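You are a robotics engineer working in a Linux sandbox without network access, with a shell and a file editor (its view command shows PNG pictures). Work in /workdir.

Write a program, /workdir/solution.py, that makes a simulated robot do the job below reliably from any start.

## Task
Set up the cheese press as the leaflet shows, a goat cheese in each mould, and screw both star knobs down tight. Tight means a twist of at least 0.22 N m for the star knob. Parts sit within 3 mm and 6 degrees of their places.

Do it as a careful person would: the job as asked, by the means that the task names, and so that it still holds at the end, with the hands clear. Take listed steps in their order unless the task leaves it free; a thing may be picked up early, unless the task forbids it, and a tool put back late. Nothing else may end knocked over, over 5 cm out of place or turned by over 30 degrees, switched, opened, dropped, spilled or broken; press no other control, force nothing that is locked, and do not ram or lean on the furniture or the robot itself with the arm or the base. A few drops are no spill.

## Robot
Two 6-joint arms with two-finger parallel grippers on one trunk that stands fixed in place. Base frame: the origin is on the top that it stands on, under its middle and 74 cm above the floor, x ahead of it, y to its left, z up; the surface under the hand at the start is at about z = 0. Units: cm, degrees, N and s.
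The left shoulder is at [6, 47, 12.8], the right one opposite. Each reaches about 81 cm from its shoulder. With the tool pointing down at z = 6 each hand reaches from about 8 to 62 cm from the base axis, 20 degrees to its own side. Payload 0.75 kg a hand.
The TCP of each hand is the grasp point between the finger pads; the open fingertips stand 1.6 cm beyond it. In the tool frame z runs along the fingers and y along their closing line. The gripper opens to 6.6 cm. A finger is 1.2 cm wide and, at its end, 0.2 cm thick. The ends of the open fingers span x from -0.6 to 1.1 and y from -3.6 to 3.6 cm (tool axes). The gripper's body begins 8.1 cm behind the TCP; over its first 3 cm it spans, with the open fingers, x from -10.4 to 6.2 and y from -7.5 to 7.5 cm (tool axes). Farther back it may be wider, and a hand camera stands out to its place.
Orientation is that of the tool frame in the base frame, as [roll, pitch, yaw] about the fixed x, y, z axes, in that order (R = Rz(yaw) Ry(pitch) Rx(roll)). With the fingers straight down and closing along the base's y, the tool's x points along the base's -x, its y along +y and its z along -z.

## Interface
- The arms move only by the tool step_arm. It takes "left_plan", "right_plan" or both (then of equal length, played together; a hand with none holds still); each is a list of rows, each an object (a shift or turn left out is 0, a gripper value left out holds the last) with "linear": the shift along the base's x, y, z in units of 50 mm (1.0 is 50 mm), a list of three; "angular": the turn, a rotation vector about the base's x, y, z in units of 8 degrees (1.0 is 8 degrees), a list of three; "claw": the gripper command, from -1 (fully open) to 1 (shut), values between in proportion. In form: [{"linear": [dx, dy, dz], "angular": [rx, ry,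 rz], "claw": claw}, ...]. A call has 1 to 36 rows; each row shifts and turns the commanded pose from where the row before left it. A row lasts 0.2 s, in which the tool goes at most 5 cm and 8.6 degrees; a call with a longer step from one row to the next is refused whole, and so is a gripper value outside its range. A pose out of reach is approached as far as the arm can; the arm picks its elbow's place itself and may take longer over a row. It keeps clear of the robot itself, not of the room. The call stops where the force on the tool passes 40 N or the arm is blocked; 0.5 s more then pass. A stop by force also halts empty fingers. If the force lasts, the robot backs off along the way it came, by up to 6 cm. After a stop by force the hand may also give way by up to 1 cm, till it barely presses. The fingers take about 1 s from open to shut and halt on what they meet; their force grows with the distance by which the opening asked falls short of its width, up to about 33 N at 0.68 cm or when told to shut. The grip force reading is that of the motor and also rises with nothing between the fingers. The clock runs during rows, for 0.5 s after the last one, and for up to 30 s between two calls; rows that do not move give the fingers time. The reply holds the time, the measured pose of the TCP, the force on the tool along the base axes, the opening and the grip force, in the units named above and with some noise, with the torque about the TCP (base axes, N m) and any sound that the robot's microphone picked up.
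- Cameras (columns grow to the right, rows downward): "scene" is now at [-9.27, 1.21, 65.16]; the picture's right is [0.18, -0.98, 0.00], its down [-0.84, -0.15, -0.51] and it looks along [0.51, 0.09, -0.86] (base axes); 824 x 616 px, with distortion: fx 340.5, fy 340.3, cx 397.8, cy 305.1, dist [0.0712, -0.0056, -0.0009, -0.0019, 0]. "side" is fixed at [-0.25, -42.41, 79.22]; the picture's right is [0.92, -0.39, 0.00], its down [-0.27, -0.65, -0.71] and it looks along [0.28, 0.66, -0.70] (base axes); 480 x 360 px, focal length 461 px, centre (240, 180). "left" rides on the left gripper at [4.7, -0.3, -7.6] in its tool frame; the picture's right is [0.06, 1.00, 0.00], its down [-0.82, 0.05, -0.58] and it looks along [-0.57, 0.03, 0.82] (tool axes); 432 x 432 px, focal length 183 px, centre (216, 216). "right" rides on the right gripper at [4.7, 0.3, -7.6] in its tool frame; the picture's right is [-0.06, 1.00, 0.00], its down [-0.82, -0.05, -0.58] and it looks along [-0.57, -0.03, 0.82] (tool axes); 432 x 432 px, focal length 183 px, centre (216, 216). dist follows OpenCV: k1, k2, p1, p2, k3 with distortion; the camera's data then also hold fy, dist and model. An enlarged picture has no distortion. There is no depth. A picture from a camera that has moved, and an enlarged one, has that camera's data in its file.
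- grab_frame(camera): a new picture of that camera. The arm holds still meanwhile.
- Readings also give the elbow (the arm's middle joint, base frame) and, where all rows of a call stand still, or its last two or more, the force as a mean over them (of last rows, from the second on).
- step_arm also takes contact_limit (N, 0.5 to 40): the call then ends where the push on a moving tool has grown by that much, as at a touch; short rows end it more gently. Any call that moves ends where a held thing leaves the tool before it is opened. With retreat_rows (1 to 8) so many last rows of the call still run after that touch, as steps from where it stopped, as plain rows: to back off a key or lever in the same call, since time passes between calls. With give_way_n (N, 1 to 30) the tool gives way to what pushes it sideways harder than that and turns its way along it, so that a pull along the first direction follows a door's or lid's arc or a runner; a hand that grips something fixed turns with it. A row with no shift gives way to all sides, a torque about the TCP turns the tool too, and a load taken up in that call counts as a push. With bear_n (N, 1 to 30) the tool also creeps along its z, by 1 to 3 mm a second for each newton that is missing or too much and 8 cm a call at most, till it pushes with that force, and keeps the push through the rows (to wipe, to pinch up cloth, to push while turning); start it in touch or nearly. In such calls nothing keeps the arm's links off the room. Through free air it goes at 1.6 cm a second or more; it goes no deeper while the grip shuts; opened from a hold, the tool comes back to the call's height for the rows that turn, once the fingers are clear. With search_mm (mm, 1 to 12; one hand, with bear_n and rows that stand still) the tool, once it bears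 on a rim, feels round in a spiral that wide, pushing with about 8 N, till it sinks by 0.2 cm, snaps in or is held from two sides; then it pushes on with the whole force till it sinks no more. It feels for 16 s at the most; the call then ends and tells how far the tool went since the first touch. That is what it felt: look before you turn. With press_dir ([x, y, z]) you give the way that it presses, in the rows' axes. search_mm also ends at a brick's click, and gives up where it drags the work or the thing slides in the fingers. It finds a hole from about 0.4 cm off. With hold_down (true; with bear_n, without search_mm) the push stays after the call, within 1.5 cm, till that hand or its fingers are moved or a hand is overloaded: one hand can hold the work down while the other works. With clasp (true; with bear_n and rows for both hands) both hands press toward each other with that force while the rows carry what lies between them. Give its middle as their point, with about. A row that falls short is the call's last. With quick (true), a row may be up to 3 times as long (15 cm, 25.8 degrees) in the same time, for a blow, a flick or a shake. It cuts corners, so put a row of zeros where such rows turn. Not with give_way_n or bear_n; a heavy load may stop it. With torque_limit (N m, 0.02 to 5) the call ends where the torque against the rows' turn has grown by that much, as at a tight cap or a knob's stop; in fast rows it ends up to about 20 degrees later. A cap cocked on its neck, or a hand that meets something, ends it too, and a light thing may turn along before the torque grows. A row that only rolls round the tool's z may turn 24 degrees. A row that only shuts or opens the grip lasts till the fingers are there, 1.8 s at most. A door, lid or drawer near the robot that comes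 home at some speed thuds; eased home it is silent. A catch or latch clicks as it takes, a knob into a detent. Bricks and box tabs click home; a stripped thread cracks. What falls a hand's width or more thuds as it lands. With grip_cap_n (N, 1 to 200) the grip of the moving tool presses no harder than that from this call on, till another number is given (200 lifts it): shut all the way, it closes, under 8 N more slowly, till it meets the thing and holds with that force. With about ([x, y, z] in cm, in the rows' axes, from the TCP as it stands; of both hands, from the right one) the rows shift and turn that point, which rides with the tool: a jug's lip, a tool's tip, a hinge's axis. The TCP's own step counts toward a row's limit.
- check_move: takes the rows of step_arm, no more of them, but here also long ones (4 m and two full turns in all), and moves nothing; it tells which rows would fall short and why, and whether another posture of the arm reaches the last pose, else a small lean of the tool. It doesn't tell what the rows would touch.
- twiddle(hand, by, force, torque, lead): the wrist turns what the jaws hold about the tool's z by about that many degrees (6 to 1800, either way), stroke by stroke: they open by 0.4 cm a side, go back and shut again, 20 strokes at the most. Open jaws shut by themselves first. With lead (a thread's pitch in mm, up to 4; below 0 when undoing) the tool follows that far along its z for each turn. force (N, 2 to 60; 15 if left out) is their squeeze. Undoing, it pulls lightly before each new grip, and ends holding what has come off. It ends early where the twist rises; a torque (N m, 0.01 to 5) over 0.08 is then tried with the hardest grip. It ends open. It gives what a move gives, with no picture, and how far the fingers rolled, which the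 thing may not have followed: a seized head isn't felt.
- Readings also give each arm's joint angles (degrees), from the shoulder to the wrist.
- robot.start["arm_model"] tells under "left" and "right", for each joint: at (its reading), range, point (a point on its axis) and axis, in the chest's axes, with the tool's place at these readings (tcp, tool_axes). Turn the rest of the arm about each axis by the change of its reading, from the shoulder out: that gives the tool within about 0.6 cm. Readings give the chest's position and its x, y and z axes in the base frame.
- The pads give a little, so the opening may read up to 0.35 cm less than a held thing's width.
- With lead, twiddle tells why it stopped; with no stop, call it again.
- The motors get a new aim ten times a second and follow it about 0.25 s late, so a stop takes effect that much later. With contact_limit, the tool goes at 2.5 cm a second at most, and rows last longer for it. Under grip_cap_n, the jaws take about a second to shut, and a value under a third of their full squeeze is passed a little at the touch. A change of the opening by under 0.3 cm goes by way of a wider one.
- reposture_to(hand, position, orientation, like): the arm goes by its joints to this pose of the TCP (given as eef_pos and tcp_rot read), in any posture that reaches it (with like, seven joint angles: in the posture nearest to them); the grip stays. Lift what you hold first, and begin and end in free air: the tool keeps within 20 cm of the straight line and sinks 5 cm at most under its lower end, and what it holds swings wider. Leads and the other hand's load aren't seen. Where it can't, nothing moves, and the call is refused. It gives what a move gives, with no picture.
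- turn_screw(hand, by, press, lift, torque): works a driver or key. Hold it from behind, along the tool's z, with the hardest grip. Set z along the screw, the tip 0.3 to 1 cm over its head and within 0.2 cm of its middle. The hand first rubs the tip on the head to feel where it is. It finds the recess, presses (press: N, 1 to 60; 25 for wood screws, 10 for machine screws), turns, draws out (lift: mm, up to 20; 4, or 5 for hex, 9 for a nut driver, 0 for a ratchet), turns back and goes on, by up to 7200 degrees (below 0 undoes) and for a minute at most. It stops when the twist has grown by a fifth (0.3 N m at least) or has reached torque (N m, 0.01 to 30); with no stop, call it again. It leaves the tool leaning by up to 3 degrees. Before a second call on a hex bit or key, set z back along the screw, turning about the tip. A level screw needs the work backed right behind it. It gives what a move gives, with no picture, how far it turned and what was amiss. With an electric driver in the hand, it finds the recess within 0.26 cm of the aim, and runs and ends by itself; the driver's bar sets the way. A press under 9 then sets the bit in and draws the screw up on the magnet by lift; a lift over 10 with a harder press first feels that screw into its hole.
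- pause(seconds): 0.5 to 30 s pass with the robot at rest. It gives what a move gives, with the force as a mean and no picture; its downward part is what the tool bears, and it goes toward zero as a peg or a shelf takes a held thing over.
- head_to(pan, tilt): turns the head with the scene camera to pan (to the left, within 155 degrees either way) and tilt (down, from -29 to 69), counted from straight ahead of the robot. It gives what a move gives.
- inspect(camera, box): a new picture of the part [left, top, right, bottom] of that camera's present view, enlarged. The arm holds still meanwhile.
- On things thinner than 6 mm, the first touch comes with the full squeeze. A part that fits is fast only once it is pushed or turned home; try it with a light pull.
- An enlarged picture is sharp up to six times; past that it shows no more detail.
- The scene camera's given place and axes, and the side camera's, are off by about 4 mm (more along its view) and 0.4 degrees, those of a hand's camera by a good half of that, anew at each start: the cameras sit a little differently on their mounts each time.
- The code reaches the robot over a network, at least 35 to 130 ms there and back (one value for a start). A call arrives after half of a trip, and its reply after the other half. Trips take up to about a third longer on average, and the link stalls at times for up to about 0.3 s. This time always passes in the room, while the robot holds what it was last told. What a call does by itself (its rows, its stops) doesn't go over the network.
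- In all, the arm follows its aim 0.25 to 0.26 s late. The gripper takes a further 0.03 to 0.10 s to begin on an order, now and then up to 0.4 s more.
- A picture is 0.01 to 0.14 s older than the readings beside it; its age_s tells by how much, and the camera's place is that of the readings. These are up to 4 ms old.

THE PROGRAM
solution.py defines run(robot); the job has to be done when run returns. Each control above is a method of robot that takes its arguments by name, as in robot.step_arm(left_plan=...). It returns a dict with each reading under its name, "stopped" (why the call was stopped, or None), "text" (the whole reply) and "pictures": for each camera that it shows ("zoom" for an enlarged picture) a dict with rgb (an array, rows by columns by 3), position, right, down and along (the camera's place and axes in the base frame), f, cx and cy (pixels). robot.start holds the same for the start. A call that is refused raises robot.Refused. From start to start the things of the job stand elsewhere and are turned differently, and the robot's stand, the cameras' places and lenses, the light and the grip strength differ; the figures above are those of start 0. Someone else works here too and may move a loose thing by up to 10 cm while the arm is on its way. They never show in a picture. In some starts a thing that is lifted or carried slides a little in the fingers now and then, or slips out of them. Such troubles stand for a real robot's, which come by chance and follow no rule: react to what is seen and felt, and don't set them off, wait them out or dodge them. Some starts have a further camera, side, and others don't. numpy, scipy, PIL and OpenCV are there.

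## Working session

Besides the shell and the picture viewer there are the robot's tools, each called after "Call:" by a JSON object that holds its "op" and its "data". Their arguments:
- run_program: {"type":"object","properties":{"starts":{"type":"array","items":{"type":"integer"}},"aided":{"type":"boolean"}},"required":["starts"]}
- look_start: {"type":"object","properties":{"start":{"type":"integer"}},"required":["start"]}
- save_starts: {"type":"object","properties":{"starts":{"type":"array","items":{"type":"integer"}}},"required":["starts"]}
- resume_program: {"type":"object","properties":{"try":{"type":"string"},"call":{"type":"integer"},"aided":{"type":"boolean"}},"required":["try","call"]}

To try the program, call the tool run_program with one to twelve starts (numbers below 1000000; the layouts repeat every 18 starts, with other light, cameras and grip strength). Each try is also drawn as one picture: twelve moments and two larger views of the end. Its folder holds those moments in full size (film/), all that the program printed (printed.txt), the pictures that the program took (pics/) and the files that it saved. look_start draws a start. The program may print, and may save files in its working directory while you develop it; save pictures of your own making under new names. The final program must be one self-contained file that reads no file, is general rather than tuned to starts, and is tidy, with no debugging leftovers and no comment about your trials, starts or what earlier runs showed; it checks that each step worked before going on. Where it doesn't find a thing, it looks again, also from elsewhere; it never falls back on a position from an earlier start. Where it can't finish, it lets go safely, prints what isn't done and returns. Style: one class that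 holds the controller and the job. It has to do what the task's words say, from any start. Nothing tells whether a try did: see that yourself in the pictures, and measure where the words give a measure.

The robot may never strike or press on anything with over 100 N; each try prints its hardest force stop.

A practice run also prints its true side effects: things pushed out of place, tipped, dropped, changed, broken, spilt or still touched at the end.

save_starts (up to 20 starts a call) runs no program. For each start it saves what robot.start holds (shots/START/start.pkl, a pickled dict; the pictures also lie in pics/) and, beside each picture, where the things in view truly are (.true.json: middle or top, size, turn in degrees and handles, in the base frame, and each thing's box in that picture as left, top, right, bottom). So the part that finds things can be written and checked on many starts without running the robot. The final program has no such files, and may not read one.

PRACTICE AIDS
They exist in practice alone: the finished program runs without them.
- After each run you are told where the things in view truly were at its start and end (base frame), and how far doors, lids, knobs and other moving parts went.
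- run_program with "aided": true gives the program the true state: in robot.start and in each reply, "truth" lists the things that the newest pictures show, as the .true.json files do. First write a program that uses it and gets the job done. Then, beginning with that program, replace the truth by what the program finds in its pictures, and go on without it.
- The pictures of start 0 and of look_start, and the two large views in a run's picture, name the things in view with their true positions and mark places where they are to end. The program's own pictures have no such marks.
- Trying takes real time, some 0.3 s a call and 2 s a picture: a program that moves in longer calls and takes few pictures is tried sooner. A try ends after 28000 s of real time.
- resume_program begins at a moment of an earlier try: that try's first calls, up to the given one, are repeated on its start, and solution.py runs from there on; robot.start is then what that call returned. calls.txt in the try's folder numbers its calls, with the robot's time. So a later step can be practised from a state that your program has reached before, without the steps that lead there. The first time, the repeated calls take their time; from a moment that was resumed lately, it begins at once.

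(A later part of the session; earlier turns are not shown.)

```bash
cd /workdir; sed -n 331,640p src/c_job.py; cat src/z_dev.py
```

```text
        tool = true_pose(arm)
        views[0].T = tool @ arm.mount
        marks = [p for p in self.standing() if len(outline(views[0], p).P) > 5]
        trials = []
        for wide in (False, True)[not arm.calibrated:]:
            trials.append((self.place_camera(views, tool @ arm.mount, marks, wide), views[0].T))
            if trials[-1][0] > 0.5:
                break
        quality, camera = max(trials, key=lambda trial: trial[0])
        for view in views:
            view.T = camera
        before = [p.T for p in marks]
        if focus and (focus.state == 'loose' or focus.kind == 'knob'):
            settle_on(views[0], focus, marks, 1.0 if focus.state == 'loose' else 0.2, 4)
        spreads = {'loose': 0.12, 'set': 0.03, 'anchor': 0}
        fit(views, [(p, on_table(p.kind, 0.3 if p is focus else spreads[p.state]) + np.eye(6)[2] * 0.15 * (p is focus and p.kind == 'knob' and p.state == 'set')) for p in marks], marks,
            camera=[0.2, 0.2, 0.2, 0.4, 0.4, 0.4], reaches=(4, 3, 2))
        seen = views[0].T @ inv(arm.mount)
        self.log('   look', arm.name, gap(tool, seen), [round(t[0], 2) for t in trials], ' '.join('%s%s:%.2f' % ('*' * (p is focus), p.kind[:3], p.score) for p in marks if p.shown > 10), *[gap(T, p.T)[[0, 1, 5]] for p, T in zip(marks, before) if p is focus])  # DBG
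        self.draw(views, marks)  # DBG
        for part, T in zip(marks, before):
            if quality < 0.3 or part.score < 0.5 or (part is not focus and norm((T - tool)[:2, 3]) > 15):
                part.T = T
        if quality < 0.3:
            raise Mishap(f'the {arm.name} camera does not show the parts as expected')
        learn(arm, arm.q, seen)
        if arm.held:
            arm.held.T = seen @ inv(arm.grip)

    # ------------------------------------------------------------ choosing a grip

    def stance(self, arm, kind, T, grip, rises, but=None):
        """The cost and the pose of the best way to face a part at T with this grip; the hand must also reach above it."""
        if kind not in SYMMETRY:
            T = upright(pose(turn=(0, 0, straight_yaw(arm, T[:3, 3]))), T[:3, 3])
        facings = [T @ pose(turn=(0, 0, a)) for a in range(0, 360, SYMMETRY.get(kind, 15))]
        tools = [F @ grip for F in facings]
        costs = np.array([strain(arm, tool, rises[-1]) for tool in tools])
        if costs.min() < 99:
            hand = hand_points(gape_for(kind))
            near = [p for p in self.obstacles(but) if beside(p, T[:3, 3])[0].min() < 22]
            room = clearances(np.array([put(tool, hand) for tool in tools]) + (0, 0, rises[0]), near)
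            costs += (np.maximum(2 - room, 0) ** 2).sum(0) + 99 * (room.min(0) < 0.28)
            for failed in self.failures:
                costs += [3 * (norm(gap(failed, tool) / (3, 3, 3, 6, 6, 6)) < 1) for tool in tools]
        for k in np.argsort(costs):
            goals = [shifted(tools[k], (0, 0, z)) for z in rises]
            if costs[k] < 99 and all(joints_for(arm, goal, posture_for(arm, goal)) is not None for goal in goals):
                return costs[k], facings[k]
        return np.inf, None

    def stance_at(self, arm, slot, grip):
        return self.stance(arm, slot.kind, seat_of(slot), grip, (drop_for(slot, grip), slot.mouth + 3.5), slot.kind == 'cheese' and slot.on and slot.on.part)

    def choose(self, parts, slot, arms):
        """The easiest way to bring one of the parts to the slot: cost, arm, part, its facing and the grip."""
        leans = {'knob': (0,) if slot.on else (0, 10, 20), 'bar': (0, 8, 16, 24, 32)}.get(slot.kind, (0, 10, 20, 30, -15, -22))
        ways = [(np.inf,)]
        for arm, lean, side in itertools.product(arms, leans, (0, -5, 5, -9, 9) if slot.kind == 'bar' else (0,)):
            grip = grip_of(slot.kind, -lean, side)
            cost = self.stance_at(arm, slot, grip)[0] + (lean / 15) ** 2 + (side / 10) ** 2
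            for part in parts:
                if cost < min(way[0] for way in ways):
                    more, facing = self.stance(arm, part.kind, part.T, grip, (0, rise_for(part.kind) + 3), part)
                    ways.append((cost + more, arm, part, facing, grip))
        return min(ways, key=lambda way: way[0])

    def free_spot(self, kind):
        """A slot on the bare table where both hands have room."""
        spots = np.insert(TABLE[::6, ::6].reshape(-1, 2), 2, 0, axis=1)
        room = np.min([beside(p, spots)[0].min(0) for p in self.obstacles()], 0)
        far = np.max([np.linalg.norm((spots - arm.shoulder)[:, :2], axis=1) for arm in self.arms], 0)
        costs = np.maximum(6 - room, 0) + 0.3 * np.maximum(far, 53) + 99 * (room < 2.6)
        costs += np.maximum(15 - np.linalg.norm(spots, axis=1), 0)
        best = np.argsort(costs)[:20]
        for k, arm in itertools.product(best, self.arms):
            costs[k] += self.stance(arm, kind, pose(spots[k]), grip_of(kind, 0), (0, 5))[0]
        slot = new_slot(kind, None, 0, 0, 0, 0.03)
        slot.T = pose(spots[best[costs[best].argmin()]])
        return slot

    # ------------------------------------------------------------ handling

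    def forget(self, part):
        self.parts = [p for p in self.parts if p is not part]

    def pick(self, arm, part, grip):
        kind, rise, expected = part.kind, rise_for(part.kind), part.T[:3, 3]
        self.travel(arm, shifted(part.T @ grip, (0, 0, rise + 3)))
        self.set_gape(arm, gape_for(kind))
        for z, aim in ((rise + 3, None), (rise, expected + (0, 0, height(kind) / 2))):
            self.steer(arm, shifted(part.T @ grip, (0, 0, z)), 0.7 if aim is None else 0.2)
            self.look(arm, part, aim)
            if part.score < (0.75 if kind in LONG else 0.55) or norm(part.T[:3, 3] - expected) > 0.9:
                self.forget(part)
                raise Mishap(f'the {kind} is not where it was')
        self.steer(arm, shifted(part.T @ grip, (0, 0, rise)), 0.07)
        self.failures.append(part.T @ grip)
        if self.lower(arm, part.T @ grip, 0.6) > 0.25:
            raise Mishap(f'the fingers did not get down beside the {kind}')
        self.steer(arm, part.T @ grip, 0.1)
        off = put(inv(part.T @ grip), true_pose(arm)[:3, 3])
        reply = self.step(arm, [{'claw': 1}] + [{}] * 3, grip_cap_n=SQUEEZE[kind])
        self.log('  gripped', kind, arm.opening, reply[arm.name + '_finger_force'], off)  # DBG
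        if not -0.6 < arm.opening - GRIPS[kind][0] < 0.25:
            raise Mishap(f'the fingers did not close on the {kind}')
        self.failures.pop()
        arm.held, arm.grip, part.state = part, grip @ pose(off * (1, 0, 1)), 'held'
        self.rise(arm, 2.5)
        self.look(arm, aim=part.T[:3, 3] + (0, 0, height(kind) / 2))

    def facing_for(self, arm, slot, grip):
        """How a part that is held with this grip is best turned in the slot."""
        facing, place = self.stance_at(arm, slot, grip)[1], seat_of(slot)[:3, 3]
        if slot.on and slot.kind == 'knob':
            facing = pose(place, (0, 0, straight_yaw(arm, place + (0, 0, 1)) + SWEEP))
        if facing is None:
            raise Mishap(f'there is no room to set the {slot.kind} down')
        return inv(seat_of(slot)) @ facing

    def rehearse(self, arm, slot, grip):
        """Takes the empty hand to where it will hold a part that hides the press, and notes how it lies there."""
        turn = self.facing_for(arm, slot, grip)
        for z in (3, 1.2):
            goal = shifted(seat_of(slot) @ turn @ grip, (0, 0, slot.mouth + z))
            self.travel(arm, goal) if z == 3 else self.steer(arm, goal)
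            self.look(arm, aim=put(seat_of(slot) @ turn, (ROD_X, 0, slot.mouth)))
        slot.rehearsal = arm, arm.q, true_pose(arm)

    def put_down(self, arm, slot):
        """Brings the held part over the slot and lowers it in."""
        kind, turn = slot.kind, self.facing_for(arm, slot, arm.grip)

        def hand_at(z, miss=(0, 0, 0)):
            return seat_of(slot) @ turn @ pose((*miss[:2], z), (0, 0, miss[2])) @ arm.grip
        self.travel(arm, hand_at(slot.mouth + 3.5))
        if slot.rehearsal and slot.rehearsal[0] is arm:
            learn(*slot.rehearsal)
        self.look(arm)
        depth = max(slot.mouth - (0.3 if kind == 'knob' else 0.7), slot.drop)
        for k, miss in enumerate([(0, 0, 0), (0, 0, 0), (0.12, 0, 0), (-0.12, 0, 0), (0, 0.1, 0), (0, -0.1, 0)]):
            if k < 2 and kind in LONG:
                self.steer(arm, hand_at(slot.mouth + 1.2), 0.12)
                self.look(arm)
                self.look_from_head(arm)
            elif k < 2:
                self.steer(arm, hand_at(slot.mouth + 3.2), 0.12)
                self.look(arm, aim=put(seat_of(slot), (0, 0, slot.mouth + 1.5)))
            self.steer(arm, hand_at(slot.mouth + 0.35, miss), 0.05)
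            left = self.lower(arm, hand_at(depth, miss), 0.25)
            self.log('  entered' if left < 0.2 else '  BLOCKED', kind, k, 'left %.2f' % left)  # DBG
            if left < 0.2 or kind == 'knob':
                break
        else:
            raise Mishap(f'the {kind} did not go into its place')
        if kind != 'knob' and depth > slot.drop:
            left = self.lower(arm, hand_at(drop_for(slot, arm.grip), miss), 0.6)
            self.log('  seated', kind, 'left %.2f' % left)  # DBG
            if left > 0.35:
                raise Mishap(f'the {kind} is stuck on its way down')

    def roll(self, arm, end, pace=23, **options):
        """Rolls the wrist alone to the end of its clockwise (1) or anticlockwise (-1) sweep; tells whether it got there."""
        axis = chain(arm, arm.q + arm.lead + play_of(arm, arm.q)[1])[1][5]
        by = -np.sign(axis[2]) * end * SWEEP - arm.q[5]
        n = int(abs(by) / pace) + 1
        rows = [{'angular': (axis * by / n / 8).tolist()}] * n
        before = true_pose(arm)  # DBG
        reply = self.note(self.robot.step_arm(**{arm.name + '_plan': rows}, **options))
        self.log('    roll', arm.name, 'by %.0f to %.1f' % (by, arm.q[5]), (true_pose(arm) - before)[:3, 3], true_pose(arm)[:3, 2], reply[arm.name + '_contact_force'], reply[arm.name + '_torque'], arm.opening)  # DBG
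        return not reply['stopped']

    def knob_grip(self, arm, knob):
        """The hand's pose on the knob that is nearest to its present one."""
        facing = yaw_of(true_pose(arm) @ inv(grip_of('knob', 0)))
        return pose(knob.T[:3, 3], (0, 0, facing + wrap(yaw_of(knob.T) - facing, 60))) @ grip_of('knob', 0)

    def turn(self, arm, knob, pace):
        """Turns the knob that the hand grips by one sweep of the wrist, lets go and looks; tells whether it turned freely."""
        start = yaw_of(true_pose(arm))
        free = self.roll(arm, 1, pace, torque_limit=TIGHT)
        knob.T = upright(pose(turn=(0, 0, yaw_of(true_pose(arm)) - start)) @ knob.T, knob.T[:3, 3])
        if arm.held:
            knob.T = upright(arm.held.T, knob.T[:3, 3])
            self.look(arm, aim=knob.T[:3, 3] + (0, 0, 2))
        self.set_gape(arm, gape_for('knob'))
        arm.held, knob.state = None, 'set'
        self.roll(arm, -0.8)
        self.look(arm, knob, knob.T[:3, 3] + (0, 0, 2))
        self.log('    knob', arm.name, knob.T[:3, 3], round(yaw_of(knob.T)), put(inv(true_pose(arm)), knob.T[:3, 3]), round(knob.score, 2))  # DBG
        return free

    def stroke(self, arm, knob):
        self.steer(arm, self.knob_grip(arm, knob), 0.1)
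        reply = self.step(arm, [{'claw': 1}] + [{}] * 2, grip_cap_n=33)
        self.log('    grip', arm.opening, reply[arm.name + '_contact_force'], reply[arm.name + '_torque'])  # DBG
        return self.turn(arm, knob, 23)

    def tighten(self):
        pairs = list(zip(self.arms, [slot.part for slot in self.slots[:-3:-1]]))
        for arm, knob in pairs:
            self.checkpoint('tighten')  # DBG
            knob.T = pose(knob.T[:3, 3], (0, 0, yaw_of(knob.T) + 60 * round(wrap(straight_yaw(arm, knob.T[:3, 3]) - yaw_of(knob.T)) / 60)))
            self.travel(arm, shifted(knob.T @ grip_of('knob', 0), (0, 0, 3)))
            self.set_gape(arm, gape_for('knob'))
            self.roll(arm, -0.8)
            self.look(arm, knob, knob.T[:3, 3] + (0, 0, 2))
            self.steer(arm, shifted(self.knob_grip(arm, knob), (0, 0, 2)), 0.1)
        stops = 0
        for _ in range(16):
            self.checkpoint('tighten')  # DBG
            stops += not any([self.stroke(arm, knob) for arm, knob in pairs])
            if stops > 1:
                break
        for arm in self.arms:
            self.set_gape(arm, OPEN)
            self.rise(arm, 4)
            self.park(arm)

    def release(self, arm):
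        part = arm.held
        self.play(arm, [arm.q])
        self.set_gape(arm, gape_for(part.kind))
        arm.held, part.state = None, 'loose'
        return part

    def fetch(self, slot):
        """Picks up a part for the slot. It gives the arm, and where that is to take it: the slot or a place for the other arm."""
        parts = [p for p in self.parts if p.kind == slot.kind and p.state == 'loose']
        way = self.choose(parts, slot, self.arms)
        if way[0] > 5 and slot.kind not in LONG:
            spot = self.free_spot(slot.kind)
            first = self.choose(parts, spot, self.arms)
            if max(first[0], self.choose([new_part(slot.kind, spot.T)], slot, self.arms)[0]) + 2 < way[0]:
                way, slot = first, spot
        if way[0] == np.inf:
            raise Mishap(f'no {slot.kind} can be reached')
        _, arm, part, part.T, grip = way
        self.log('fetch', part.kind, part.T[:2, 3], arm.name, 'cost %.1f' % way[0], 'yaw %.0f' % yaw_of(part.T), grip[:3, 2], '' if slot.on else slot.T[:2, 3])  # DBG
        for other in self.arms:
            if other is not arm:
                self.park(other)
        if not arm.calibrated:
            self.calibrate(arm)
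        if slot.kind in LONG and not (slot.rehearsal and slot.rehearsal[0] is arm):
            self.rehearse(arm, slot, grip)
        self.pick(arm, part, grip)
        return arm, slot

    def fill(self, slot):
        arm = next((arm for arm in self.arms if arm.held), None)
        if arm is None:
            arm, slot = self.fetch(slot)
        elif self.stance_at(arm, slot, arm.grip)[0] > 10:
            slot = self.free_spot(slot.kind)
        self.put_down(arm, slot)
        if slot.on and slot.kind == 'knob':
            slot.part = arm.held
            self.look(arm, aim=arm.held.T[:3, 3] + (0, 0, 2))
            self.turn(arm, slot.part, 12)
            self.stroke(arm, slot.part)
            self.rise(arm, 3)
            return
        part = self.release(arm)
        part.T = upright(part.T, seat_of(slot)[:3, 3])
        part.state, slot.part = 'set' if slot.on else 'loose', part
        self.rise(arm, rise_for(part.kind) + slot.mouth * (slot.mouth > 1) + 1)
        self.look(arm, part, part.T[:3, 3] + (0, 0, height(part.kind)))

    def recover(self):
        """Gets the hands clear after a mishap, and takes stock."""
        for arm in self.arms:
            self.note(self.robot.pause(seconds=0.5))
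            if arm.held and arm.opening < GRIPS[arm.held.kind][0] - 0.8:
                self.forget(arm.held)
                arm.held = None
            if not arm.held and arm.opening < OPEN - 0.5:
                self.set_gape(arm, min(arm.opening + 1, OPEN))
        self.survey()

    def work(self):
        if not self.parts:  # DBG
            self.survey()
        for slot in self.slots:
            for _ in range(5):
                if slot.part:
                    break
                try:
                    self.checkpoint(slot.kind)  # DBG
                    self.fill(slot)
                except Mishap as mishap:
                    self.log('MISHAP', mishap)  # DBG
                    self.recover()
            else:
                return
        self.tighten()


def run(robot):
    CheesePress(robot).work()


# ---- development only
import pickle, glob, os, traceback, time
LOG = open('log.txt', 'w')
_print = print


def print(*a, **k):
    _print(*a, file=LOG, flush=True)


np.set_printoptions(precision=2, suppress=True, linewidth=200)


class Counter:
    def __init__(self, robot):
        self._r, self.n, self.last, self.start, self.Refused = robot, 0, robot.start, robot.start, robot.Refused
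        self.truth = {}

    def __getattr__(self, name):
        f = getattr(self._r, name)

        def call(**kw):
            self.n += 1
            r = f(**kw)
            if 'clock' in r:
                self.last = r
            if name in ('twiddle',) or r.get('stopped') or 'ound' in r.get('text', ''):
                print('     <%d %s: %s>' % (self.n, name, ' | '.join(l for l in r['text'].split('\n') if not l.startswith(('left_', 'right_', 'chest', 'head', 'clock', 'left j', 'right j')))))
            if r.get('truth'):
                self.truth = r['truth']
            return r
        return call


def _log(self, *a):
    print('%4d %4.0f' % (self.robot.n, self.robot.last['clock']), *a, flush=True)


def _draw(self, views, parts):
    os.makedirs('ov', exist_ok=True)
    ims = []
    for view in views:
        im = np.clip((view.rgb / 255) ** 0.8 * 255, 0, 255).astype(np.uint8)
        im[view.free == 0] = im[view.free == 0] * 0.75
        for p in parts:
            l = outline(view, p, parts)
            if len(l.P):
                off, cl = nearest_edges(view, p.kind, l, 2)
                for (u, v), o, c in zip(l.uv, off, cl):
                    cv2.circle(im, (int(u * 16), int(v * 16)), 10, (0, 255, 0) if c > 0 and abs(o) < .9 else (255, 0, 255), -1, cv2.LINE_AA, 4)
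        ims.append(im)
    k = 0
    while os.path.exists('ov/%04d_%d.jpg' % (self.robot.n, k)):
        k += 1
    cv2.imwrite('ov/%04d_%d.jpg' % (self.robot.n, k), np.hstack(ims)[..., ::-1], [1, 90])
    pickle.dump(dict(views=[dict(T=v.T, f=v.f, centre=v.centre) for v in views], parts=[(p.kind, p.T, p.state) for p in parts], clock=self.robot.last['clock'], truth=self.robot.truth,
                     arms=[dict(vars(a)) for a in self.arms]), open('ov/%04d_%d.pkl' % (self.robot.n, k), 'wb'))


def _key(r):
    return '%.1f_%.2f_%.2f' % (r['clock'], r['left_eef_pos'][0], r['right_eef_pos'][0])


def _checkpoint(self, tag):
    self.note(self.robot.pause(seconds=0.5))
    os.makedirs('ck', exist_ok=True)
    pickle.dump((self.robot.n, self.robot.last['clock'], self.robot.last['left_eef_pos'] + self.robot.last['right_eef_pos'], {k: v for k, v in vars(self).items() if k != 'robot'}), open('ck/%04d.pkl' % self.robot.n, 'wb'))
    self.log('======== checkpoint', tag)
    if tag == STOP_AT:
        raise SystemExit


def _record(self, arm, *a):
    with open('plays.pkl', 'ab') as f:
        pickle.dump((self.robot.n, arm.name, *a, arm.q, play_of(arm, arm.q), arm.held and arm.held.kind, self.robot.last[arm.name + '_contact_force']), f)


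CheesePress.record = _record
CheesePress.log, CheesePress.draw, CheesePress.checkpoint = _log, _draw, _checkpoint


def run(robot):
    robot = Counter(robot)
    job = CheesePress(robot)
    try:
        if robot.start['clock'] > 0:
            here = np.array(robot.start['left_eef_pos'] + robot.start['right_eef_pos'])
            cks = [pickle.load(open(f, 'rb')) for f in sorted(glob.glob('/workdir/runs/*/ck/*.pkl'))]
            n, _, _, state = min(cks, key=lambda c: abs(c[1] - robot.start['clock']) * .1 + np.abs(here - c[2]).sum())
            vars(job).update(state)
            robot.n = n
            for old, new in zip(job.slots, new_slots()):
                old.T, old.mouth, old.drop = new.T, new.mouth, new.drop
            job.note(robot.start)
        job.work()
    except SystemExit:
        pass
    except Exception:
        print(traceback.format_exc())
    print('END', robot.n, robot.last['clock'])
```

```bash
cd /workdir; cat dbg.py t32.py rp.py ov.py sub.py pr.sh
```

```text
import sys; sys.path.insert(0,'/workdir/src')
import numpy as np, cv2
exec(open("/workdir/src/a_vision.py").read()); exec(open("/workdir/src/a2_find.py").read()); exec(open("/workdir/src/b_arm.py").read())
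np.set_printoptions(precision=2,suppress=True,linewidth=170)
NAMES={'press base':'base','drain plate':'plate','cheese mould':'mould','goat cheese':'cheese','follower':'follower','press bar':'bar','spring collar':'collar','spring':'spring','star knob':'knob'}
def truth_parts(things):
    return [new_part(NAMES[t['name']],pose((t['centre'][0],t['centre'][1],t['foot_top_z'][0]),(0,0,t['yaw']))) for t in things]
def overlay(view,parts,others=None,k=1,gamma=0.8):
    im=np.clip((view.rgb/255)**gamma*255,0,255).astype(np.uint8)
    im[view.free==0]//=2
    if k!=1: im=cv2.resize(im,None,fx=k,fy=k,interpolation=cv2.INTER_CUBIC)
    for p in parts:
        l=outline(view,p,parts if others is None else others)
        if not len(l.P): continue
        off,cl=nearest_edges(view,p.kind,l,2)
        for (u,v),o,c in zip((l.uv+.5)*k-.5,off,cl):
            cv2.circle(im,(int(u*16),int(v*16)),12,(0,255,0) if c>0 and abs(o)<.9 else (255,0,255),-1,cv2.LINE_AA,4)
    return im
from dbg import *
from rp import *
from mont import mont
import sys,time
WANTED = dict(base=1, plate=1, bar=1, board=1, mould=3, cheese=3, follower=3, spring=2, knob=2, collar=4)
def load(run,n,k=0):
    o=ov(run,n,k); P=pics(run); vs=[]
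    for j,d in enumerate(o['views']):
        v=new_view(pic(P[n-len(o['views'])+1+j])); v.T=d['T']; vs.append(v)
    return vs,[new_part(k,T,st) for k,T,st in o['parts']],o
def surveys(run): return [int(l.split()[0]) for l in open(f'runs/{run}/log.txt') if ' survey ' in l]
def hide_sheet(vs,sh):
    for v in vs: cover(v,[put(sh.T,[(x,y,0) for x in (0,30) for y in (-21,21)])])
if __name__=='__main__':
    ims=[]
    for s in (0,1,2,3,4,5,6,7,9,10,11,12):
        run=f'015_start{s}'; n=surveys(run)[0]; P=pics(run)
        vs=[new_view(pic(P[n-1+j])) for j in range(2)]
        t=time.time(); sh=find_leaflet(vs); t1=time.time()-t
        ims.append(overlay(vs[0],[sh])[:250]); hide_sheet(vs,sh)
        ps=find_parts(vs,WANTED,[],0.45)
        old=[new_part(k,T) for k,T,_ in ov(run,n)['parts']]
        print(s,sh.T[:3,3],round(tilt_of(sh.T),1),round(yaw_of(sh.T),1),round(sh.score,2),'%.1f %.1f'%(t1,time.time()-t),len(ps),len(old),[(p.kind,p.T[:2,3]) for p in ps if min(norm(p.T[:3,3]-o.T[:3,3])+9*(o.kind!=p.kind) for o in old)>1],'min %.2f'%min(p.score for p in ps))
    mont(ims,3,'pics/a.png',w=550)
import glob,json,cv2,numpy as np,pickle,re,os
def pics(run):
    calls=[int(l.split()[0]) for l in open(f'runs/{run}/calls.txt') if l.split()[-1] in('inspect','grab_frame')]
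    fs=sorted((f for f in glob.glob(f'runs/{run}/pics/*.png') if '/000_' not in f and not re.search(r'_(left|right|side)\.png',f)),key=lambda f:int(os.path.basename(f).split('_')[0]))
    if len(fs)!=len(calls): print(run,len(fs),len(calls))
    return dict(zip(calls[len(calls)-len(fs):],fs))
def pic(f):
    d=json.load(open(f[:-3]+'json')); d['rgb']=np.ascontiguousarray(cv2.imread(f)[...,::-1]); return d
def ov(run,n,k=0): return pickle.load(open(f'runs/{run}/ov/{n:04d}_{k}.pkl','rb'))
import sys,glob,cv2
from mont import mont
run=sys.argv[1]; a,b=int(sys.argv[2]),int(sys.argv[3])
fs=[f for f in sorted(glob.glob(f'runs/{run}/ov/*.jpg')) if a<=int(f.split('/')[-1][:4])<=b]
ims=[];lab=[]
for f in fs:
    im=cv2.imread(f)[...,::-1]
    if im.shape[0]!=432: im=cv2.resize(im,(864,432*864//im.shape[1]*im.shape[0]//432))
    for k in range(0,im.shape[1],432): ims.append(im[:,k:k+432]); lab.append(f.split('/')[-1][:-4])
mont(ims[:16],4 if len(ims)>6 else 3 if len(ims)>4 else 2,'pics/a.png',labels=lab,w=None if len(ims)>6 else 576 if len(ims)>4 else 800); print(len(ims))
def sub(f,a,b,n=1):
    f='/workdir/src/'+f
    s=open(f).read(); assert s.count(a)>=1,(f,a); assert n is None or s.count(a)==n,(s.count(a),a); open(f,'w').write(s.replace(a,b))
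def cut(f,a,b,new):
    f='/workdir/src/'+f
    s=open(f).read(); i=s.index(a); j=s.index(b,i) if b else len(s); open(f,'w').write(s[:i]+new+s[j:])
#!/bin/bash
grep -v '^$' runs/$1/log.txt | sed 's/np.float64//g; s/array//g' | cut -c1-${2:-230}
```

View /workdir/start0/pics/000_scene.png

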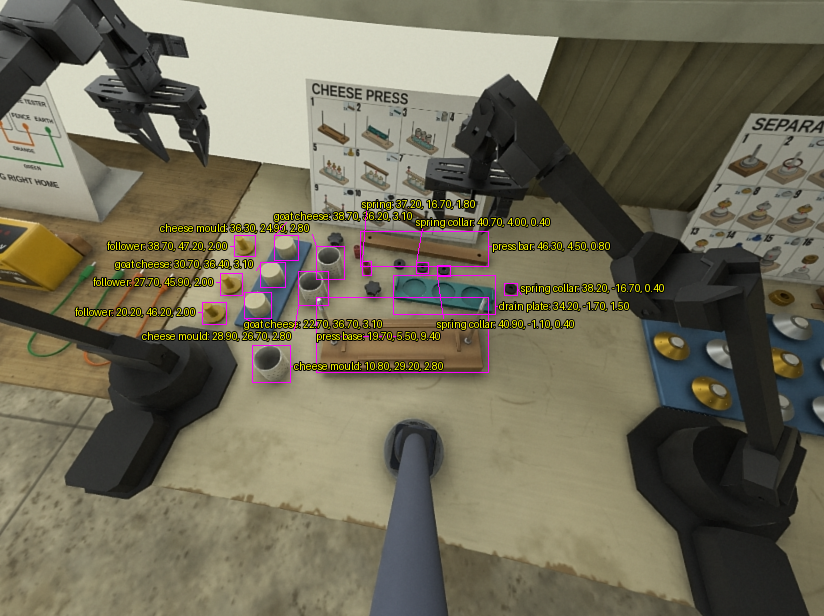

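```bash
cd /workdir; ls runs | tr '\n' ' '; echo; ./pr.sh 015_start5 200 | sed -n 1,90p
```

```text
002_start2 003_start2 004_start2 004_start20 005_start13 005_start17 005_start3 005_start4 005_start8 005_start9 006_start13 006_start3 006_start8 008_start13 008_start3 008_start8 009_start13 009_start3 010_start13 010_start3 011_start3 012_start3 013_start3 014_start10 014_start13 014_start16 014_start3 014_start7 014_start8 015_start0 015_start1 015_start10 015_start11 015_start12 015_start2 015_start3 015_start4 015_start5 015_start6 015_start7 015_start9 016_start0 016_start3 016_start4 016_start7 017_start5 
   6    9 survey {} bas(19.6,1.8):0.79 pla(33.7,-1.1):1.00 bar(46.2,-1.9):1.00 boa(28.6,36.2):0.84 mou(28.5,27.2):0.89 mou(17.1,25.7):0.89 mou(35.9,22.8):0.88 che(36.6,36.2):0.98 che(28.6,36.2):0.97 c
   7   15 ======== checkpoint plate
   7   15 fetch plate [33.72 -1.11] right cost 0.5 yaw 92 [ 0.17  0.   -0.98] 
  10   20 mount right [-0.2   0.15  0.24  0.    0.    0.  ] 0.9
  11   20    look right [-0.02  0.78  0.07  1.29 -1.62 -2.55] [0.9] bas:0.90 pla:0.95 bar:1.00 mou:0.89 fol:0.96 spr:0.96 spr:0.98 kno:0.85 kno:1.00 col:0.97 col:0.98 col:0.92 col:1.00
  14   23    look right [ 0.09 -0.1   0.09 -0.02  0.17  0.08] [0.79] bas:0.90 pla:1.00 boa:1.00 mou:0.80 mou:0.76 che:0.93 che:0.91 che:0.87 fol:0.87 fol:0.78
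  17   26     steer 3 miss 0.16
  19   26    look right [ 0.01 -0.02  0.02 -0.    0.02  0.01] [0.77] bas:0.81 pla:1.00 boa:1.00 mou:0.75 mou:0.82 che:0.94 che:0.86 che:0.89 fol:0.79 fol:0.88
  21   29     steer 0 miss 0.22
  22   29    look right [ 0.08 -0.   -0.18 -0.04 -0.03  0.13] [0.73] bas:0.87 *pla:0.98 bar:0.92 boa:0.96 mou:0.65 mou:0.79 mou:0.70 che:0.96 che:0.98 che:0.94 fol:0.66 fol:0.64 fol:0.83 spr:0.88 spr:
  23   31     steer 1 miss 0.13
  25   31    look right [-0.    0.02 -0.01  0.02 -0.03  0.05] [0.75] bas:0.76 *pla:0.96 boa:0.96 mou:0.72 mou:0.82 mou:0.62 che:0.94 che:0.93 che:0.90 fol:0.56 fol:0.69 fol:0.59 spr:0.69 spr:0.67 kno:
  27   33     steer 2 miss 0.07
  28   34       lower 0.84 [ 0.02  0.01  0.   -0.28 -0.   -0.09] [0.3, 1.3, 3.0]
  29   35       lower 0.42 [ 0.04 -0.01 -0.02 -0.27 -0.1  -0.2 ] [0.6, 1.4, 3.0]
  30   35       lower 0.00 [ 0.02 -0.04  0.13 -0.27 -0.1  -0.19] [0.6, 0.5, 3.4]
  30   35     steer 0 miss 0.09
  31   37   gripped plate 6.12 22.2 [ 0.01 -0.02 -0.14]
  34   38     in hand [-0.03 -0.02 -0.01  0.1  -0.41 -0.2 ] 0.94 0.94 296
  34   38    look right [ 0.01  0.02  0.01 -0.01 -0.03 -0.02] [0.71] boa:0.99 mou:0.66 mou:0.68 che:0.95 che:0.85 che:0.83 fol:0.66 fol:0.68 fol:0.72 spr:0.81 spr:0.76 kno:0.66 col:0.84 col:0.95
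  36   41     in hand [-0.01  0.    0.01 -0.09  0.04 -0.04] 0.98 0.98 176
  36   41    look right [ 0.06 -0.02  0.02 -0.1  -0.16  0.15] [0.8] bas:0.94 boa:0.92 mou:0.83 mou:0.64 che:0.81 che:0.95 fol:0.83 fol:0.71
  39   44     steer 3 miss 0.13
  40   44     in hand [ 0.   -0.   -0.01  0.02  0.05 -0.02] 0.96 0.96 176
  40   44    look right [-0.1   0.17 -0.11  0.13  0.09 -0.18] [0.77] bas:0.93 boa:1.00 mou:0.67 mou:0.64 che:0.95 che:0.97 fol:0.75 fol:0.72
  42   44    head [-0.04 -0.09  0.01  0.01  0.   -0.14] 0.61 0.75
  50   51     steer 7 miss 0.10
  51   52       lower 0.48 [ 0.   -0.15 -0.1  -0.09 -0.02 -0.03] [0.0, 3.6, 2.6]
  52   53       lower 0.24 [ 0.02  0.02 -0.12  0.13 -0.08 -0.03] [-1.0, -2.1, 0.9]
  53   53       lower 0.00 [ 0.05  0.05  0.09  0.24 -0.16 -0.05] [1.0, 1.3, 2.2]
  53   53   entered plate 0 left 0.09
  58   56    look right [ 0.1   0.02 -0.02  0.03  0.16  0.21] [0.83] bas:0.88 *pla:0.98 boa:1.00 mou:0.81 mou:0.62 che:0.95 che:0.95 che:0.97 fol:0.94 fol:0.73 [ 0.11 -0.03  0.26]
  59   58 ======== checkpoint mould
  59   58 fetch mould [35.92 22.75] left cost 0.0 yaw -39 [ 0.  0. -1.] 
  63   69 mount left [ 0.14  0.04 -0.27  0.    0.    0.  ] 1.0
  64   69    look left [ 0.74  0.81 -0.09  4.7  -1.   -0.17] [0.85] bas:0.72 pla:0.87 bar:0.98 boa:0.98 mou:0.92 mou:0.93 mou:0.69 che:0.98 che:0.97 che:0.93 fol:0.79 fol:0.85 spr:0.81 spr:1.00 kno:0.
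  66   73     steer 0 miss 0.28
  67   73    look left [ 0.04 -0.07  0.2   0.04 -0.35  0.08] [0.84] bas:0.94 bar:1.00 boa:1.00 mou:0.76 *mou:0.96 che:0.95 spr:0.88 spr:0.90 kno:0.75 col:0.86 [0.08 0.03 0.  ]
  70   76     steer 3 miss 0.18
  72   76    look left [-0.01 -0.02  0.01 -0.01 -0.09  0.09] [0.86] bar:0.99 boa:1.00 mou:0.95 *mou:0.74 che:1.00 spr:0.84 spr:0.82 kno:0.77 col:0.89 [ 0.01 -0.01  0.  ]
  74   78     steer 2 miss 0.04
  75   78       lower 1.97 [ 0.02 -0.    0.16 -0.27 -0.24  0.26] [0.2, -0.6, 4.3]
  76   79       lower 1.97 [-0.01  0.06 -0.16  0.33  0.06 -0.01] [-5.8, 5.4, 0.0]
  77   80       lower 1.48 [ 0.05  0.01  0.04  0.13 -0.17  0.03] [0.0, -0.1, 2.9]
  78   81       lower 0.98 [ 0.06 -0.06  0.03  0.09 -0.   -0.12] [1.1, -0.3, 2.7]
  79   82       lower 0.49 [ 0.15 -0.08  0.16  0.07  0.02 -0.15] [0.2, 0.1, 3.1]
  80   82       lower 0.49 [ 0.02  0.04 -0.15  0.05 -0.    0.3 ] [7.6, -4.3, 0.3]
  81   83       lower 0.00 [-0.08  0.07 -0.01 -0.16 -0.2   0.03] [1.2, -0.7, 3.8]
  81   83     steer 0 miss 0.10
  82   85   gripped mould 4.99 12.1 [0.1  0.   0.01]
  85   86     in hand [-0.03  0.03 -0.07  0.02 -0.13 -0.  ] 0.81 0.81 211
  85   86    look left [ 0.06 -0.02  0.04  0.03  0.07  0.1 ] [0.8] bar:0.95 boa:1.00 mou:0.97 che:1.00 spr:0.83 spr:1.00
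  87   91     in hand [ 0.01  0.01 -0.   -0.4  -0.4  -0.  ] 0.79 0.78 103
  87   91    look left [ 0.03  0.4  -0.11  0.23  0.87 -0.13] [0.84] bas:0.78 pla:1.00
  90   94     steer 3 miss 0.15
  92   94     in hand [-0.01 -0.    0.02  0.05 -0.16  0.  ] 0.79 0.7 193
  92   94    look left [-0.   -0.03  0.03 -0.02  0.09 -0.07] [0.91] bas:0.81 pla:0.98
  95   96     steer 3 miss 0.05
  96   97       lower 0.67 [ 0.03  0.01  0.02 -0.06 -0.11 -0.05] [1.1, -1.7, 4.1]
  97   98       lower 0.45 [ 0.02  0.05 -0.05  0.02 -0.14 -0.18] [-0.1, -1.1, 3.9]
  98   99       lower 0.22 [ 0.    0.07 -0.02  0.02 -0.14 -0.1 ] [-0.7, -0.4, 3.4]
  99   99       lower 0.00 [ 0.02  0.01 -0.05  0.01 -0.13 -0.12] [0.2, -0.2, 2.7]
  99   99   entered mould 0 left -0.05
 104  102    look left [-0.12 -0.02  0.    0.23 -0.69  0.1 ] [0.87] bas:0.72 pla:0.97 *mou:0.81 [-0.01  0.05  0.  ]
 105  104 ======== checkpoint mould
 105  104 fetch mould [28.62 27.16] left cost 0.0 yaw -40 [ 0.  0. -1.] 
 107  109     steer 0 miss 0.43
 108  109    look left [ 0.05  0.04 -0.12 -0.32  0.08 -0.2 ] [0.87] bas:0.74 bar:0.98 boa:0.96 *mou:0.99 mou:0.83 che:0.99 che:0.97 fol:1.00 fol:1.00 spr:0.77 spr:0.77 kno:0.86 kno:0.93 col:1.00 col:1
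 110  112     steer 2 miss 0.04
 112  112    look left [-0.08  0.01 -0.    0.28 -0.32  0.11] [0.86] bar:0.92 boa:1.00 *mou:0.79 mou:0.89 che:1.00 che:0.98 spr:0.90 spr:0.83 kno:0.72 kno:0.79 col:1.00 col:1.00 col:0.97 [-0.05  0.    
 112  112     steer 0 miss 0.06
 113  113       lower 1.78 [-0.01  0.04  0.04  0.04 -0.1  -0.09] [-0.6, -0.7, 2.7]
 114  114       lower 1.19 [-0.04  0.02  0.01 -0.01  0.09 -0.26] [0.3, -1.4, 4.7]
 115  114       lower 0.59 [ 0.01  0.08  0.01  0.04 -0.1  -0.13] [1.5, -0.2, 3.5]
 116  115       lower 0.00 [-0.04  0.04 -0.01  0.07 -0.15 -0.2 ] [0.8, 0.0, 3.1]
 116  115     steer 0 miss 0.07
 117  118   gripped mould 5.11 11.8 [0.06 0.   0.01]
 120  119     in hand [-0.14  0.05 -0.23 -0.1  -0.45 -0.  ] 0.69 0.77 212
 120  119    look left [-0.02 -0.04 -0.03  0.06 -0.07  0.03] [0.82] bar:0.81 boa:0.93 mou:0.91 che:0.95 che:0.96 spr:0.94 spr:0.85 kno:0.93 kno:0.77 col:1.00 col:0.17 col:1.00
 122  124     in hand [ 0.01  0.    0.03 -0.45 -0.3  -0.  ] 0.81 0.55 104
 122  124    look left [-0.03  0.01  0.12  0.05  0.24 -0.17] [0.76] bas:0.88 pla:0.85 mou:0.81 spr:1.00 kno:0.83 col:0.97
 125  127     steer 3 miss 0.07
 127  127     in hand [-0.01  0.01 -0.   -0.09 -0.27 -0.  ] 0.8 0.73 189
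 127  127    look left [ 0.02  0.03 -0.03 -0.09  0.07 -0.1 ] [0.76] bas:0.85 pla:1.00 mou:0.75 spr:1.00 kno:0.74 col:0.90
 135  133     steer 7 miss 0.09
 136  134       lower 0.67 [-0.03  0.22 -0.18  0.28 -0.05  0.32] [0.7, -2.9, 3.6]
 137  135       lower 0.45 [-0.01  0.08 -0.    0.07 -0.05  0.  ] [-0.2, 2.1, 0.7]
 138  136       lower 0.22 [-0.04  0.05  0.03 -0.16 -0.07  0.06] [1.3, -1.9, 2.8]
 139  137       lower 0.00 [-0.02 -0.    0.13 -0.16 -0.07  0.06] [0.0, 0.4, 2.7]
 139  137   entered mould 0 left 0.13
```

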